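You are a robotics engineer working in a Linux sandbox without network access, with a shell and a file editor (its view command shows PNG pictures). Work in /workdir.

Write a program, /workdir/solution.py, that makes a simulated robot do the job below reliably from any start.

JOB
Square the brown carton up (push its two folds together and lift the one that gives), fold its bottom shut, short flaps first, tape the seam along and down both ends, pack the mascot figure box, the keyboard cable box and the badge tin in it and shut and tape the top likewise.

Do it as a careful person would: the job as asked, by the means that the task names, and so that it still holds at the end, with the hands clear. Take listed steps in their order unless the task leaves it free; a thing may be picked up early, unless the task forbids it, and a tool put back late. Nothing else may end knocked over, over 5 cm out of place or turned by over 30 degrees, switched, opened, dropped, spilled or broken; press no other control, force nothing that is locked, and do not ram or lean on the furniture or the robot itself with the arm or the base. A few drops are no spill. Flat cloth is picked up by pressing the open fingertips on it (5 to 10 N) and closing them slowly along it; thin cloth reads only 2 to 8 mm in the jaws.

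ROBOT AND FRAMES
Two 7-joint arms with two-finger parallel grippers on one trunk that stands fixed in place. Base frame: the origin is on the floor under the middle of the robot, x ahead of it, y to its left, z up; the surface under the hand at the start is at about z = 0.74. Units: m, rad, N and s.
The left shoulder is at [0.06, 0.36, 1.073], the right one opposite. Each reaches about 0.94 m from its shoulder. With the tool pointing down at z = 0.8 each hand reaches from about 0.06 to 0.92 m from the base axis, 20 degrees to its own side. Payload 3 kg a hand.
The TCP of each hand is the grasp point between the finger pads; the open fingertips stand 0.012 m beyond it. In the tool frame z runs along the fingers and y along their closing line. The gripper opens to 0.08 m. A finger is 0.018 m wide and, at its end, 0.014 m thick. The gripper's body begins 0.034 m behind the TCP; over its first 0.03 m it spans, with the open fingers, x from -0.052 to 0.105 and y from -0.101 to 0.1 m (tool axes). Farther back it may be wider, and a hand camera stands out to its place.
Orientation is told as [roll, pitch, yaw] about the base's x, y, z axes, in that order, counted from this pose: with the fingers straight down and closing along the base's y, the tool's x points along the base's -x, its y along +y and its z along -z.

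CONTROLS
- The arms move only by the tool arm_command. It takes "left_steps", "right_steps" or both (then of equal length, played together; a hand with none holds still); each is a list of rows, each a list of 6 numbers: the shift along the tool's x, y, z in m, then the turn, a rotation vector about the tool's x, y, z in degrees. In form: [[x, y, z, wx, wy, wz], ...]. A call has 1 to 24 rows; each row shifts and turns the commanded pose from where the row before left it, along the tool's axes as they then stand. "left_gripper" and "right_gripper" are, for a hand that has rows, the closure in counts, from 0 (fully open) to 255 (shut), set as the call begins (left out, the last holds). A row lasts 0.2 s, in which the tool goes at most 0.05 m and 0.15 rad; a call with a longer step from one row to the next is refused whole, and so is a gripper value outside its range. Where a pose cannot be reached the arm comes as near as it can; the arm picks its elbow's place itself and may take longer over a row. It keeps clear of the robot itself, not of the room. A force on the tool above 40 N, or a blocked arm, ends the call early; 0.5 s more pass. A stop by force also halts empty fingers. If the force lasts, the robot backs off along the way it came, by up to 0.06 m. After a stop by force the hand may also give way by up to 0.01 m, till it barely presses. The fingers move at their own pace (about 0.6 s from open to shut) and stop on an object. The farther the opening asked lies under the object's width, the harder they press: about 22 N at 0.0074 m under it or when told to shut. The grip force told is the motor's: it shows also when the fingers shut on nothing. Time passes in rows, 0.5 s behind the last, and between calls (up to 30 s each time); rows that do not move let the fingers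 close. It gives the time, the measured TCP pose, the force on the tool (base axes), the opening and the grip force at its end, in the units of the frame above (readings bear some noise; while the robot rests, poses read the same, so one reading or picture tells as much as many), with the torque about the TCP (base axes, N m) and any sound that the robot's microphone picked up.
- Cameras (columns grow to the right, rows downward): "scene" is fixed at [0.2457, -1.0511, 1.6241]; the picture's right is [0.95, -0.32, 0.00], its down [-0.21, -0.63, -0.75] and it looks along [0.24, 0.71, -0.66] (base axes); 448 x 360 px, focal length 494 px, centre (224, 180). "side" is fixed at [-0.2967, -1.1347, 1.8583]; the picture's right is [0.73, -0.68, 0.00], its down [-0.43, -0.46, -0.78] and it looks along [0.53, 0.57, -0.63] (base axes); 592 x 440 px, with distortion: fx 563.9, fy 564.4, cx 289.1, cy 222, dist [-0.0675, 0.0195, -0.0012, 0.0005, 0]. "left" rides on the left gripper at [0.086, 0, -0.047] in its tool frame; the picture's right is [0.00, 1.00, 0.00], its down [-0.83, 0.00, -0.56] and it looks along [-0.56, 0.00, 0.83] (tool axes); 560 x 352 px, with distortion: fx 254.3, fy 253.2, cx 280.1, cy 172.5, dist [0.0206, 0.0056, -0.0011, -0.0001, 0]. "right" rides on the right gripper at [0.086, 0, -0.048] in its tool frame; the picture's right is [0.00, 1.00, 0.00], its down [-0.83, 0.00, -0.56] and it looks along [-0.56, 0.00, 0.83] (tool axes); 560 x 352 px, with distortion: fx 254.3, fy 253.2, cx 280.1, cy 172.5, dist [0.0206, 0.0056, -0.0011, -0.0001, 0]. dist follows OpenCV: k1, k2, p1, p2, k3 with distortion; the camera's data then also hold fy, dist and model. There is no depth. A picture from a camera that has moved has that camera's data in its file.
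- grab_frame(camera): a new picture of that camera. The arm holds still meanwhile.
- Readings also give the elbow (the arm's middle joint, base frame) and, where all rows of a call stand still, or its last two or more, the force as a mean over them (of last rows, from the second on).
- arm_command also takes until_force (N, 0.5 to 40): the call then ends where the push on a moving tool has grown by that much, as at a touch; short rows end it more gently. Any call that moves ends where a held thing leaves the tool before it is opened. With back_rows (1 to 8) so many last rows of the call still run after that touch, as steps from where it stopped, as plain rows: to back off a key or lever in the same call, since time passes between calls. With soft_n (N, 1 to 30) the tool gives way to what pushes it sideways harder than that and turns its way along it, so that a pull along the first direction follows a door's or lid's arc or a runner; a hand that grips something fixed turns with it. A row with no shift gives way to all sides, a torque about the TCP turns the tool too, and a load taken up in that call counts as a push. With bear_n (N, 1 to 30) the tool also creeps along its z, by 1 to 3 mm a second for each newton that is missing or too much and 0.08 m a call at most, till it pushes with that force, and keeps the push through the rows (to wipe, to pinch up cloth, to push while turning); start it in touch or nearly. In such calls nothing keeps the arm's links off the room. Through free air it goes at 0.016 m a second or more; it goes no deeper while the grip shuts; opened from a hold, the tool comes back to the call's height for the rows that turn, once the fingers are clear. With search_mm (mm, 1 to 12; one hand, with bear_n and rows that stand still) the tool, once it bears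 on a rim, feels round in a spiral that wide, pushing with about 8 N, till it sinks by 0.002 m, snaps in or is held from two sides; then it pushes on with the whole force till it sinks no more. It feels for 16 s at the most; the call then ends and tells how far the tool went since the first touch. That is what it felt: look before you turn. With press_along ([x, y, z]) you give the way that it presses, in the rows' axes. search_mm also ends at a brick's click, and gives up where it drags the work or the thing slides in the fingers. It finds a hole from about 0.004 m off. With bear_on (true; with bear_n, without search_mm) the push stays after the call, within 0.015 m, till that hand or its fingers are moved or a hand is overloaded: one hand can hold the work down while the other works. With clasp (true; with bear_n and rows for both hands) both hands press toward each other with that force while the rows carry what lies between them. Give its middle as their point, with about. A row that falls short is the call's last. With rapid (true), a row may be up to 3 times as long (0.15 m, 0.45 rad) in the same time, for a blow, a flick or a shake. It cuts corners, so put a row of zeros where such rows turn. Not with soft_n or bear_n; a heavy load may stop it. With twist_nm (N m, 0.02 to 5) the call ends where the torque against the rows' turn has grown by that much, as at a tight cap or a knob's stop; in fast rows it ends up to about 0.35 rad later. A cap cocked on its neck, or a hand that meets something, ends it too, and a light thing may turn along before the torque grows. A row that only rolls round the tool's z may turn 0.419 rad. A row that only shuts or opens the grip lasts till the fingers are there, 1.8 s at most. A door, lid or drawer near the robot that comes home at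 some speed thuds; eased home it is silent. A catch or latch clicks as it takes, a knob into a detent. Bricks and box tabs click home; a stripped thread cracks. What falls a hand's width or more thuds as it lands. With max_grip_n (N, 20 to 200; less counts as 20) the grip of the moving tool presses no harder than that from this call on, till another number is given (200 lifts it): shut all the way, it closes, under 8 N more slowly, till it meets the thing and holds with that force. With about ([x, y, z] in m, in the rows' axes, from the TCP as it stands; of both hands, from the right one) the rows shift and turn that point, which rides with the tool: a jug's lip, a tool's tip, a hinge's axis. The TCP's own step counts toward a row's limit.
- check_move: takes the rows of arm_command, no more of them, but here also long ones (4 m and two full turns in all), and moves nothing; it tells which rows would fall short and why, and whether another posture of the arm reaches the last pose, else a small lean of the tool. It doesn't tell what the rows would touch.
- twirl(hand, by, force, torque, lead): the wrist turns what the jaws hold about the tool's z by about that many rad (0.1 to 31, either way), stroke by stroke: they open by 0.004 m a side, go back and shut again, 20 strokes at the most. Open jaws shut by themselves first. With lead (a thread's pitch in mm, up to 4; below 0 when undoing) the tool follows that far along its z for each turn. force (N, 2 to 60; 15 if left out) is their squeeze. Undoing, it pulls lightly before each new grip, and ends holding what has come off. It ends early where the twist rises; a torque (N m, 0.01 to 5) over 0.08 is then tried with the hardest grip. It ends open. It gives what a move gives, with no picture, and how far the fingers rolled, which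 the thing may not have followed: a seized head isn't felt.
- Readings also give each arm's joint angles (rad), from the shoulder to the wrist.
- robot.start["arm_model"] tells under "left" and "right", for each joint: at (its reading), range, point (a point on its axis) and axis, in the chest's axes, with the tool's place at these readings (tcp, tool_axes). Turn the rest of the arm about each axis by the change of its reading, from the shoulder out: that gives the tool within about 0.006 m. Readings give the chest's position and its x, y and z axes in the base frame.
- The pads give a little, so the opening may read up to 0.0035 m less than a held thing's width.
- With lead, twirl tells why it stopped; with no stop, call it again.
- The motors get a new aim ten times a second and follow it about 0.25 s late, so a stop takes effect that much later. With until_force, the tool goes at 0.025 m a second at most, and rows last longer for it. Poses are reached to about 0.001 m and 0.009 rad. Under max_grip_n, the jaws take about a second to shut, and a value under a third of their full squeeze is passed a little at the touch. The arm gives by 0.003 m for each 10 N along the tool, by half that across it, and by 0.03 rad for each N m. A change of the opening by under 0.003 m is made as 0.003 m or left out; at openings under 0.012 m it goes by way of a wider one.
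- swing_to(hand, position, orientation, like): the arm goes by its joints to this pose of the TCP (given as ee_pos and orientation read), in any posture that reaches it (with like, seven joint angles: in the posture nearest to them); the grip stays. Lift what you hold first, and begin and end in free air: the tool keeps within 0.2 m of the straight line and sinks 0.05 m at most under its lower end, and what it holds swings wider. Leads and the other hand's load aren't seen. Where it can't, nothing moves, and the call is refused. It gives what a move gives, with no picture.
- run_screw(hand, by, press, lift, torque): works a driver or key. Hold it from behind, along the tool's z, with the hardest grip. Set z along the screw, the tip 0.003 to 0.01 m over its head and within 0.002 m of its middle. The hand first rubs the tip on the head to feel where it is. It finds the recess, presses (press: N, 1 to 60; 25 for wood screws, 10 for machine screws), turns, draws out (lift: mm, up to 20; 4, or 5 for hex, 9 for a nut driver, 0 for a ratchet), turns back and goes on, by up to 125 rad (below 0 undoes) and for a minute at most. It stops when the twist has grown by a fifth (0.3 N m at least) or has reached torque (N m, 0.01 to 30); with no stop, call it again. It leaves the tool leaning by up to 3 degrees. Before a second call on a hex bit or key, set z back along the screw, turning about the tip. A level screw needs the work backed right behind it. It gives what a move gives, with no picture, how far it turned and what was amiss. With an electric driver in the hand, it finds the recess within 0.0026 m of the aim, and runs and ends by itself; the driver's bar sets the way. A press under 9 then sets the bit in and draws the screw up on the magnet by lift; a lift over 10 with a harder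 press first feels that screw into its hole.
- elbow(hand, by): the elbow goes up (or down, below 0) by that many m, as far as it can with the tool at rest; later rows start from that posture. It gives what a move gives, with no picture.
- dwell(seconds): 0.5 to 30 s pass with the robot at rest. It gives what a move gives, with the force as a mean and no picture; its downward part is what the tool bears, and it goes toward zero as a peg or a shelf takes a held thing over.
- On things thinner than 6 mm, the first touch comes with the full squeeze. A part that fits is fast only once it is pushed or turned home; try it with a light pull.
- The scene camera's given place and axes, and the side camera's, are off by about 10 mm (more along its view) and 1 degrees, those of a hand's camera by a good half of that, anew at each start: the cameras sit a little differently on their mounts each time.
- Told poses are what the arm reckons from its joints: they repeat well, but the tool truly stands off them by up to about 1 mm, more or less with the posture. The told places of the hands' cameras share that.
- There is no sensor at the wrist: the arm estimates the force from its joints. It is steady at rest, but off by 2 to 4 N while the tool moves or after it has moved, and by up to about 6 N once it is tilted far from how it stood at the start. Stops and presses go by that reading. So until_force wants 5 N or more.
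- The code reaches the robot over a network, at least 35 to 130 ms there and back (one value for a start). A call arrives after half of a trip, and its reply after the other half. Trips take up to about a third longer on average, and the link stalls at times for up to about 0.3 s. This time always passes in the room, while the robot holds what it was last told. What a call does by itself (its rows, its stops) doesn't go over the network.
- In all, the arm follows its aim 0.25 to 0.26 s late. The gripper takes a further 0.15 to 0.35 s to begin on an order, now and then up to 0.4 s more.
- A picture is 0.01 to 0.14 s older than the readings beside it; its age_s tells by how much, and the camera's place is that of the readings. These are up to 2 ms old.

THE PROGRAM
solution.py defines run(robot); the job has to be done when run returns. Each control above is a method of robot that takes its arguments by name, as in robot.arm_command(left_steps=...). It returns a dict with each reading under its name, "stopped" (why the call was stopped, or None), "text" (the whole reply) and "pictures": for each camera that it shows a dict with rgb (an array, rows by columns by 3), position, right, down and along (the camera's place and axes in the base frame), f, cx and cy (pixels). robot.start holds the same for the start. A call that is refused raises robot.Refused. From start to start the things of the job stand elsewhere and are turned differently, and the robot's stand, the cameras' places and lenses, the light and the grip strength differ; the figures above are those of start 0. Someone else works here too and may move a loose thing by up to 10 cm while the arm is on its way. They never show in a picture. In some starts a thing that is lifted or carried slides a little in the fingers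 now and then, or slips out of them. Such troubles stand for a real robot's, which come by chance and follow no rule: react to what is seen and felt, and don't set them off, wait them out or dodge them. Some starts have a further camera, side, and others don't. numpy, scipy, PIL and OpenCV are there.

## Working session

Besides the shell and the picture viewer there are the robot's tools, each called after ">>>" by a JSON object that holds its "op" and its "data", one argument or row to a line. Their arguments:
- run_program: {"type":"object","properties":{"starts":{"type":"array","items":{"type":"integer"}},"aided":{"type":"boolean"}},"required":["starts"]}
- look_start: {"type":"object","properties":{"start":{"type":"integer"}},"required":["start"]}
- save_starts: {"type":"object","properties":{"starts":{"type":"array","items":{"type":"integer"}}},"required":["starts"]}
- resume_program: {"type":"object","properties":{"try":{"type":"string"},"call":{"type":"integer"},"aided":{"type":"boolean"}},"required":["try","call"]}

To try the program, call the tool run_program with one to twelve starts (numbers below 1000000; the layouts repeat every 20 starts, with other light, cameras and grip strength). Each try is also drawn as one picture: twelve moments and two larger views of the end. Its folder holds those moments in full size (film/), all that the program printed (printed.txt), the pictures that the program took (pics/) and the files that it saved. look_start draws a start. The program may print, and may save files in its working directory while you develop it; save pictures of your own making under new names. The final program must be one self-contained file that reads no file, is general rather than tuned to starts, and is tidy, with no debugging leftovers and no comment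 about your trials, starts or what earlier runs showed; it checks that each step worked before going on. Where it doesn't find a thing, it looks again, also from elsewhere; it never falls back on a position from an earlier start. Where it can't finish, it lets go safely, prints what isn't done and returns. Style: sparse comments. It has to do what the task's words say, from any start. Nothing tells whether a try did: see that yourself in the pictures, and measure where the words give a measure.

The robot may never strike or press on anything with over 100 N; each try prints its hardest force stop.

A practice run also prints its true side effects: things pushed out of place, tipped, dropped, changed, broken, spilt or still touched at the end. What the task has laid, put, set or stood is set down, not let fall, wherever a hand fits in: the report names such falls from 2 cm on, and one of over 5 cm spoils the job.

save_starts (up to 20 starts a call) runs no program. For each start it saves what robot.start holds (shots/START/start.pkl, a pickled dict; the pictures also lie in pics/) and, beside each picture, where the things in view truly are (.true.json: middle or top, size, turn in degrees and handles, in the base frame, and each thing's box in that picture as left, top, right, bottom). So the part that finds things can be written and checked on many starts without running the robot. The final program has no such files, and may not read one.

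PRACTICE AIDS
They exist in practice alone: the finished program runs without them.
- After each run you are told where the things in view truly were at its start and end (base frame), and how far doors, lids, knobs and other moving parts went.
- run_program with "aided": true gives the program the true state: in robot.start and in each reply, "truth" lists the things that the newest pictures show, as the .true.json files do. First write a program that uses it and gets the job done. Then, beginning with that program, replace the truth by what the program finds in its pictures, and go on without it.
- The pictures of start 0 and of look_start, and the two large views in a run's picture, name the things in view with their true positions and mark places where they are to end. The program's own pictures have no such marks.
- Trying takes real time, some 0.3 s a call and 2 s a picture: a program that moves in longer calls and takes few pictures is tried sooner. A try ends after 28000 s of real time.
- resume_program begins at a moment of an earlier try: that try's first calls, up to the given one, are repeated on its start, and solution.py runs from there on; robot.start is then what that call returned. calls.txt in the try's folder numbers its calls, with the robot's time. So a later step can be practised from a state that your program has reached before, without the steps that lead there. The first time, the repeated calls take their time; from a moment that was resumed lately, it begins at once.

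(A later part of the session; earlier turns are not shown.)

View /workdir/v/a.png

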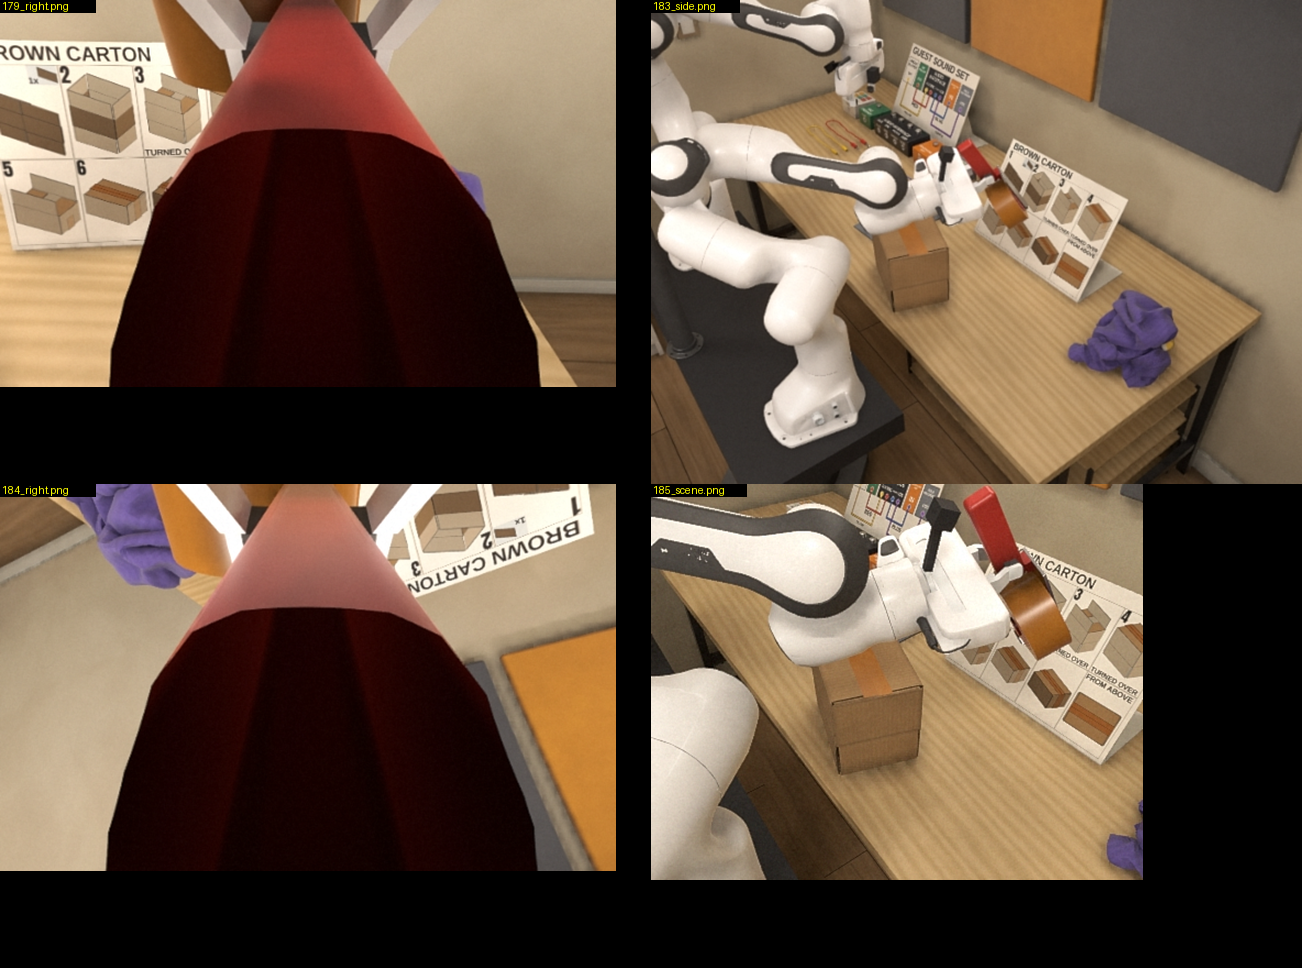

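```bash
cd /workdir; ls; ls exp tools; ls runs | tail -5
```

```text
__pycache__
exp
mk.sh
pics
runs
shots
solution.py
start0
tools
v
exp:
e1.py
e10.py
e11.py
e12.py
e13.py
e14.py
e15.py
e16.py
e17.py
e18.py
e19.py
e2.py
e20.py
e21.py
e22.py
e23.py
e24.py
e25.py
e26.py
e3.py
e4.py
e5.py
e6.py
e7.py
e8.py
e9.py
g0.py
kin.py
lib0.py

tools:
ba0.py
base.py
clear.py
geo.py
last.py
map.py
mont.py
reach.py
reach10.py
reach2.py
reach3.py
reach4.py
reach5.py
reach6.py
reach7.py
reach8.py
reach9.py
033_start8
034_start8
035_start8
036_start8
037_start8
```

```bash
cd /workdir; cat exp/lib0.py exp/g0.py
```

```text
import time
import numpy as np
import cv2
from scipy.spatial.transform import Rotation as Rot
np.set_printoptions(precision=4, suppress=True, linewidth=160)

R0 = np.diag([-1.0, 1.0, -1.0])
X, Y, Z = np.eye(3)
CAM_AT = np.array([0.086, 0, -0.0475])
CAM_AXES = np.array([[0, 1, 0], [-0.8264, 0, -0.563], [-0.563, 0, 0.8264]]).T

def V(*a): return np.array(a, float)
def unit(v): return np.asarray(v, float) / np.linalg.norm(v)
def rot(axis, deg): return Rot.from_rotvec(unit(axis) * np.radians(deg)).as_matrix()
def from_rpy(o): return Rot.from_euler('xyz', o).as_matrix() @ R0
def to_rpy(R): return Rot.from_matrix(R @ R0).as_euler('xyz')
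def down(yaw=0): return rot(Z, yaw) @ R0
def frame(z, x=None, y=None):
    z = unit(z)
    if x is not None:
        x = unit(x - z * (x @ z)); return np.column_stack([x, np.cross(z, x), z])
    y = unit(y - z * (y @ z)); return np.column_stack([np.cross(y, z), y, z])
def cam_pose(eye, at, right):
    a = unit(at - eye); r = unit(right - a * (right @ a))
    R = np.column_stack([r, np.cross(a, r), a]) @ CAM_AXES.T
    R = Rot.from_matrix(R).as_matrix()
    return eye - R @ CAM_AT, R

class Bot:
    def __init__(s, robot):
        s.r = robot; s.last = robot.start; s.cmd = {}
        s.truth = {}; s.log = open('truth.jsonl','w')
        s.take(robot.start)
        for h in ('left', 'right'): s.cmd[h] = s.pose(h)
    def take(s, o):
        if 'left_ee_pos' in o: s.last = o
        tr = o.get('truth')
        if tr:
            if isinstance(tr, dict): tr = tr.get('things', tr)
            for t in tr: s.truth[t['name']] = t
            import json; s.log.write(json.dumps({'t':o.get('t'),'things':tr})+'\n'); s.log.flush()
        return o
    def pose(s, h): return np.array(s.last[h + '_ee_pos'], float), from_rpy(s.last[h + '_orientation'])
    def force(s, h): return np.array(s.last[h + '_force'], float)
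    def q(s, h): return np.array(s.last[h + '_joint angles'], float)
    def info(s, tag='', hands='lr', q=False):
        o = s.last
        print(f"[{tag}] t={o['t']:.1f}", (o.get('stopped') or '')[:110])
        for h in ('left', 'right'):
            if h[0] in hands: print('   ', h[0], s.pose(h)[0], 'err', ((s.pose(h)[0] - s.cmd[h][0]) * 1000).round(1), 'F', s.force(h), *(('q', s.q(h).round(2)) if q else ()))
    def swing(s, h, p, R, like=None):
        kw = {} if like is None else {'like': [float(v) for v in like]}
        o = s.take(s.r.swing_to(hand=h, position=[float(v) for v in p], orientation=[float(v) for v in to_rpy(R)], **kw))
        s.cmd[h] = (np.array(p, float), R)
        return o
    def rows(s, h, poses):
        p0, Ra = s.cmd[h]; out = []
        for p, R in poses:
            out.append([float(v) for v in np.r_[Ra.T @ (p - p0), np.degrees(Rot.from_matrix(Ra.T @ R).as_rotvec())]])
            p0, Ra = p, R
        return out
    def play(s, paths, grip=None, **kw):
        n = max(len(v) for v in paths.values())
        paths = {h: list(v) + [v[-1]] * (n - len(v)) for h, v in paths.items()}
        fine = {h: [] for h in paths}; at = {h: s.cmd[h] for h in paths}
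        for k in range(n):
            m = max(len(s.line(at[h], v[k], 0.046, 0.14)) for h, v in paths.items())
            for h, v in paths.items(): fine[h] += s.line(at[h], v[k], n=m); at[h] = v[k]
        paths = fine; n = max(len(v) for v in paths.values())
        for i in range(0, n, 24):
            a = dict(kw)
            for h, v in paths.items():
                a[h + '_steps'] = s.rows(h, v[i:i + 24])
                if grip and h in grip and i == 0: a[h + '_gripper'] = int(grip[h])
            o = s.take(s.r.arm_command(**a))
            for h, v in paths.items(): s.cmd[h] = v[i:i + 24][-1]
            short=[o[k] for k in o if 'out of reach' in k]
            if short: print('SHORT',str(short)[:150]); o['stopped']=o['stopped'] or 'short'
            if o['stopped'] or 'bear_n' in kw or 'soft_n' in kw:
                for h in paths: s.cmd[h] = s.pose(h)
                if o['stopped']: break
        return o
    def line(s, a, b, step=0.04, turn=0.13, n=None):
        (p0, Ra), (p1, Rb) = a, b
        w = Rot.from_matrix(Ra.T @ Rb).as_rotvec()
        n = n or max(1, int(np.ceil(max(np.linalg.norm(p1 - p0) / step, np.linalg.norm(w) / turn))))
        return [(p0 + (p1 - p0) * k / n, Ra @ Rot.from_rotvec(w * k / n).as_matrix()) for k in range(1, n + 1)]
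    def go(s, step=0.04, turn=0.13, grip=None, **kw):
        """left=/right= one pose or a list of poses; legs are played together."""
        goals = {h: kw.pop(h) for h in ('left', 'right') if h in kw}
        goals = {h: (g if isinstance(g, list) else [g]) for h, g in goals.items()}
        m = max(len(g) for g in goals.values())
        at = {h: s.cmd[h] for h in goals}; paths = {h: [] for h in goals}
        for k in range(m):
            to = {}
            for h, g in goals.items():
                p, R = g[min(k, len(g) - 1)]
                to[h] = (at[h][0] if p is None else np.array(p, float), at[h][1] if R is None else R)
            n = max(len(s.line(at[h], to[h], step, turn)) for h in goals)
            for h in goals: paths[h] += s.line(at[h], to[h], n=n)
            at = to
        return s.play(paths, grip, **kw)
    def grip(s, n=1, **kw):
        g = {h: kw.pop(h) for h in ('left', 'right') if h in kw}
        return s.play({h: [s.cmd[h]] * n for h in g}, g, **kw)
    def pic(s, cam):
        o = s.take(s.r.grab_frame(camera=cam))
        return o['pictures'][cam]
    def show(s, *keys):
        for n, t in s.truth.items():
            if any(k in n for k in keys):
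                print('   T', n, {k: t[k] for k in ('centre', 'yaw', 'tilt', 'now', 'handles', 'top', 'size') if k in t})

def cart(b):
    T=b.truth
    s=' '.join(f"{n[13:].replace(' flap','').replace(' bottom','B').replace(' top','T').replace(' wall','W')}={T[n]['now']:.0f}" for n in sorted(T) if 'now' in T[n])
    c=T.get('brown carton',{})
    print('    C',c.get('centre'),c.get('yaw'),c.get('tilt'),s)
def hdir(d): return V(np.cos(np.radians(d)),np.sin(np.radians(d)),0)
def gunpose(roller,t,phi,ug=-0.045,beta=0):
    u=-np.cos(np.radians(phi))*Z-np.sin(np.radians(phi))*t; v=np.sin(np.radians(phi))*Z-np.cos(np.radians(phi))*t; w=np.cross(u,v)
    return roller+(ug-0.1415)*u+0.033*v, frame(-w*np.cos(np.radians(beta))+u*np.sin(np.radians(beta)),y=v)
def gun(b):
    g=b.truth['red tape gun']; p,R=b.pose('right')
    c=R.T@(V(*g['centre'])-p); h=R.T@(V(*g['handles'][0])-p)
    print('    gun in tool: centre',(c*1000).round(),'handle',(h*1000).round(),'yaw',g['yaw'],'tilt',g['tilt'],'w',b.last['right_width'],'G',b.last['right_grasp_force'],'M',V(*b.last['right_wrist_torque']))
    for n,t in b.truth.items():
        if 'tape' in n and n!='red tape gun': print('    ',t)
class Gun:
    def __init__(s,b,r,psi,phi): s.b=b; s.st=np.r_[r,psi,phi]
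    def pose(s,x): return gunpose(x[:3],hdir(x[3]),x[4])
    def to(s,*keys,step=0.02,**kw):
        P=[]
        for k in keys:
            k=np.array([s.st[i] if k[i] is None else k[i] for i in range(5)],float); d=np.abs(k-s.st)
            n=int(np.ceil(max(np.linalg.norm(d[:3])/step,d[3]/6,d[4]/6,1)))
            P+=[s.pose(s.st+(k-s.st)*i/n) for i in range(1,n+1)]; s.st=k
        return s.b.play({'right':P},**kw)
def lean(d,tau,cam=1):
    c,s=np.cos(np.radians(tau)),np.sin(np.radians(tau))
    return frame(-(c*Z+s*d),x=cam*(c*d-s*Z))
def touch(P,m,R):
    return P-R@V(-0.009*np.clip(8*(m@R[:,0]),-1,1),0,0.012),R
def say(b,tag): print(tag,b.force('left'),b.force('right'),(b.last['stopped'] or '')[:70]); cart(b)
```

```bash
cd /workdir; for f in e11 e14 e15 e17; do echo "#### $f"; cat exp/$f.py; done
```

```text
#### e11
TR=[(0,1.5,-5,2.5,9),(0,1.5,-5,5,9),(0,1.5,-5,6.5,9),(0,3,-5,5,9),(3,1.8,-5,2.5,9),(3,1.8,-5,5,9),(3,3.5,-5,4,9),(0,1.5,-5,8,9)]
def trials(b):
    first=True
    t=b.truth['brown carton inside']; a=hdir(t['yaw']); bb=np.cross(Z,a)
    c=V(*t['top'])+0.045*bb; c[2]=0.74
    for tl,zl,tr,zr,pre in TR:
        RL=rot(bb,-tl)@frame(-Z,x=-a); RR=rot(bb,tr)@frame(-Z,x=a); tip=V(-0.009,0,0.012)
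        def st(pre,al=2,up=0):
            d=0.15*(np.cos(np.radians(al))-1)*a+0.15*(np.sin(np.radians(al))-np.sin(np.radians(2)))*Z
            return (c-0.105*a+(zl/1000+up)*Z+pre/1000*a-RL@tip,RL),(c+0.255*a+(zr/1000+up)*Z-pre/1000*a+d-RR@tip,RR)
        l,r=st(-8); l2,r2=st(-8,up=0.1 if first else 0.008)
        b.go(left=[l2,l],right=[r2,r],grip={'left':100,'right':100},step=0.03)
        if first: b.pic('side'); first=False
        def play(S): b.play({'left':[s[0] for s in S],'right':[s[1] for s in S]})
        play([st(-4),st(0),st(pre/2),st(pre)]); z=[round((b.pose(h)[0]+b.pose(h)[1]@tip)[2]*1000-740,1) for h in('left','right')]; f0=round((b.force('right')-b.force('left'))@a/2)
        play([st(pre,x) for x in (4,6,8,11,14)])
        T=b.truth; print((tl,zl,tr,zr,pre),'al',T['brown carton left wall']['now'],'F',f0,round((b.force('right')-b.force('left'))@a/-2),'z',T['brown carton back wall']['centre'][2],*z)
        play([st(pre,x) for x in (9,5,2)]+[st(0),st(-8)])
def run(robot):
    b = Bot(robot); trials(b)
    t=b.truth['brown carton inside']; a=hdir(t['yaw']); bb=np.cross(Z,a)
    c=V(*t['top'])+0.045*bb; c[2]=0.7433
    B0=c+0.105*a
    def state(al,rho,tl,tr,pre,sh):
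        B=B0+sh*a
        L=B+0.21*(-np.cos(np.radians(rho))*a+np.sin(np.radians(rho))*Z)
        R=B+0.15*(np.cos(np.radians(al-rho))*a+np.sin(np.radians(al-rho))*Z)
        RL=rot(bb,-tl)@frame(-Z,x=-a); RR=rot(bb,tr)@frame(-Z,x=a)
        r=0.0033*min(1,al/60)
        return (L+RL@V(0.009,0,-0.010)+(pre-r)*a,RL),(R+RR@V(0.009,0,-0.009)-(pre-r)*a,RR)
    def rep(tag):
        T=b.truth; C=T.get('brown carton'); s=str(T['brown carton left wall']['now'])
        if C:
            f=-np.cos(np.radians(C['tilt']))*a+np.sin(np.radians(C['tilt']))*Z; L=V(*C['centre'])+0.105*f; al=T['brown carton left wall']['now']; sg=np.radians(al-C['tilt'])
            B=L-0.21*f; R=B+0.15*(np.cos(sg)*a+np.sin(sg)*Z)
            s=f"al {al:.0f} rho {C['tilt']} yaw {C['yaw']} dB {((B-B0)@a*1000):.0f},{(B-B0)[2]*1000:.0f} "+' '.join(str((b.pose(h)[1].T@(P-b.pose(h)[0])*1000).round()) for h,P in(('left',L),('right',R)))
        print(tag,s,b.force('left'),b.force('right'),(b.last['stopped'] or '')[:60])
    def path(k0,k1,n):
        S=[state(*(np.array(k0)+(np.array(k1)-k0)*x)) for x in np.linspace(0,1,n+1)[1:]]
        b.play({'left':[s[0] for s in S],'right':[s[1] for s in S]}); rep(k1[0]); return k1
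    l,r=state(2,0,3,-5,-0.010,0)
    b.go(left=l,right=r,step=0.02); b.pic('side')
    k=[2,0,3,-5,.009,0]; l,r=state(*k); b.go(left=l,right=r,step=0.004)
    for k1,n in (([12,0,3,-5,.008,0],5),([40,0,3,0,.002,0],8),([60,12,5,0,.001,0],5),([90,32,12,0,0,0],6),([128,54,27,10,0,0],8),([150,64,40,20,0,0],6),([165,68,50,28,0,0],6)):
        k=path(k,k1,n)
        if k[0]==60: b.pic('side')
    b.pic('side'); b.pic('scene')
    for k1,n in (([150,64,40,20,0,0],5),([120,45,30,8,0,0],6),([102,25,30,8,0,0],6),([95,14,33,8,0,0],5)):
        k=path(k,k1,n)
    b.go(right=(b.cmd['right'][0]+0.03*a,None),step=0.01); rep('right off')
    b.go(left=(b.cmd['left'][0]-0.025*Z-0.012*a,None),step=0.005); rep('down')
    b.go(left=(b.cmd['left'][0]-0.03*a+0.01*Z,None),step=0.005); b.pic('side'); rep('off')
#### e14
def run(robot):
    b = Bot(robot)
    t={'top':[0.367,-0.13,0.818],'yaw':-76}; a=hdir(t['yaw']); bb=np.cross(Z,a)
    c=V(*t['top'])+0.045*bb; c[2]=0.7433
    B0=c+0.105*a
    def folds(al,rho):
        return B0+0.21*(-np.cos(np.radians(rho))*a+np.sin(np.radians(rho))*Z), B0+0.15*(np.cos(np.radians(al-rho))*a+np.sin(np.radians(al-rho))*Z)
    def state(al,rho,tl,tr,pre,sh):
        L,R=folds(al,rho)
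        RL=rot(bb,-tl)@frame(-Z,x=-a); RR=rot(bb,tr)@frame(-Z,x=a)
        r=0.0033*min(1,al/60)
        return (L+RL@V(0.009,0,-0.010)+(pre-r)*a,RL),(R+RR@V(0.009,0,-0.009)-(pre-r)*a,RR)
    def play(S,tag): b.play({'left':[s[0] for s in S],'right':[s[1] for s in S]}); b.info(tag); cart(b)
    def path(k0,k1,n):
        play([state(*(np.array(k0)+(np.array(k1)-k0)*x)) for x in np.linspace(0,1,n+1)[1:]],k1[0]); return k1
    k=[128,54,27,10,0,0]; b.cmd['left'],b.cmd['right']=state(*k); b.pic('side')
    for k1,n in (([133,52,38,25,0,0],4),([135,45.6,50,45,0.003,0],6)):
        k=path(k,k1,n)
    S0=state(*k); M=sum(folds(135,45.6))/2
    def st(kap,h,op=0):
        K=rot(-a,kap); m=V(M[0],M[1],0.74+h)
        return tuple((m+K@(p-M)+s*op*a,K@R) for (p,R),s in zip(S0,(-1,1)))
    play([st(0,h) for h in (.16,.175,.195)]+[st(x,.21) for x in np.linspace(0,45,8)],'45'); b.pic('side')
    play([st(x,.21) for x in np.linspace(45,90,8)[1:]]+[st(90,h) for h in (.18,.15,.135,.13,.126)],'90'); b.pic('side'); b.pic('scene'); b.info(q=True)
    play([st(90,.126,x) for x in (.002,.005,.012,.02,.03,.04,.05,.06,.07,.08,.09)],'open'); b.pic('side')
    play([st(90,h,.095) for h in (.16,.2,.24,.28)],'up'); b.pic('side'); b.pic('scene')
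    b.show('bottom flap')
#### e15
def run(robot):
    b = Bot(robot)
    C=V(0.415,-0.152,0.913); e=hdir(-115); n=np.cross(Z,e)
    R=frame(-Z,y=-e)
    def play(S,tag): b.play({'left':[s[0] for s in S],'right':[s[1] for s in S]}); print(tag,b.force('left'),b.force('right'),(b.last['stopped'] or '')[:60]); cart(b)
    def short(d,h,tau=10):
        out=[]
        for s in (-1,1):
            Rh=rot(n,s*tau)@R
            P=C+s*(0.107-d)*e+h*Z
            out.append((P-Rh@V(0,s*0.04,0.012),Rh))
        return out
    l,r=short(-0.035,0.13)
    b.go(left=[(b.cmd['left'][0]+0.08*Z-0.03*e,None),l],right=[(b.cmd['right'][0]+0.08*Z+0.03*e,None),r],grip={'left':0,'right':0}); b.info('above',q=True)
    l,r=short(-0.03,0.045); b.go(left=l,right=r); b.pic('side')
    play([short(d,.045) for d in np.linspace(-.03,.022,7)],'in'); b.pic('side')
    play([short(.022,h) for h in np.linspace(.04,.002,6)],'flat'); b.pic('side')
    play([short(.022,h) for h in np.linspace(0,-.018,5)],'over'); b.pic('side'); b.pic('left')
    play([short(.022,h) for h in np.linspace(-.01,.06,6)]+[short(0,.12)],'off'); b.pic('side'); b.pic('left'); b.pic('scene')
#### e17
def run(robot):
    b = Bot(robot)
    C=V(0.417,-0.149,0.913); e=hdir(-114); n=np.cross(Z,e)
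    def flap(s,g,r,R,along=0,gap=0):
        g=np.radians(g); u=np.cos(g)*Z-s*np.sin(g)*n; m=np.sin(g)*Z+s*np.cos(g)*n
        return touch(C+s*0.0767*n+0.004*Z+along*e+r*u+(0.002+gap)*m,m,R)
    def pinch(g,back=0):
        K=rot(e,-g); H=C-0.0767*n+0.004*Z
        return H+K@(0.062*Z-(0.093+back)*e),K@lean(-e,72)
    R0_=lean(-n,0); RH=lean(n,0); RF=lean(n,40)
    hold=lambda h:touch(C+0.03*n+0.003*e+h*Z,Z,RH)
    p=b.cmd['right'][0]+0.02*Z
    b.go(right=[(p,rot(Z,90)@R0_),(hold(.14)[0]+.05*e,rot(Z,179)@R0_),hold(.13),hold(.05)],left=[(pinch(0,.05)[0]+.09*Z,lean(-e,20)),pinch(0,.06),pinch(0,.04)],grip={'left':130,'right':0}); b.info('q',q=True)
    b.go(right=hold(-0.004),left=pinch(0),step=0.012); say(b,'held')
    b.grip(4,left=255); print(b.last['left_width'],b.last['left_grasp_force'])
    b.play({'left':[pinch(g) for g in range(3,37,3)]}); say(b,'36'); b.pic('scene'); print(b.last['left_width'],b.last['left_wrist_torque'])
    if b.truth['brown carton front bottom flap']['now']<25: return
    b.go(right=[hold(.05),hold(.13)]); say(b,'right up')
    b.play({'left':[pinch(g) for g in range(42,67,6)]}); say(b,'66'); b.info('q',q=True)
    b.play({'left':[pinch(g) for g in range(60,35,-6)]}); b.grip(3,left=130); b.go(left=pinch(36,.05),step=.02); say(b,'free'); b.pic('scene')
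    d=rot(Z,25)@-n; RD=lean(d,45,-1)
    both=lambda x,h:touch(C+.035*e+x*n+(.006+h)*Z,Z,RD)
    r=flap(1,0,.065,RF,0,.025)
    b.go(left=[(pinch(36,.06)[0]+.08*Z,lean(-e,30)),both(-.09,.12),both(-.075,.065)],right=[(r[0]+.09*Z,None),(r[0]+.07*Z,RF),r],grip={'left':0,'right':100}); b.info('q',q=True); b.pic('scene')
    b.play({'left':[both(np.interp(h,[0,.03,.065],[-.04,-.05,-.075]),h) for h in np.linspace(.06,-.004,10)]}); say(b,'near')
    b.play({'right':[flap(1,0,.065,RF,0,x) for x in (.012,.004)]+[flap(1,g,np.interp(g,[0,30,90],[.065,.052,.03]),RF) for g in range(0,91,6)]+[flap(1,90,.028,RF,0,-.002)]}); say(b,'far'); b.pic('scene')
    b.go(left=[both(-.04,.002),both(0,.002)],step=.01); b.go(left=both(0,-.004),step=.002); say(b,'both')
    b.go(right=(b.cmd['right'][0]+.05*n+.08*Z,None)); say(b,'alone'); b.info('q',q=True); b.pic('scene'); b.pic('side')
```

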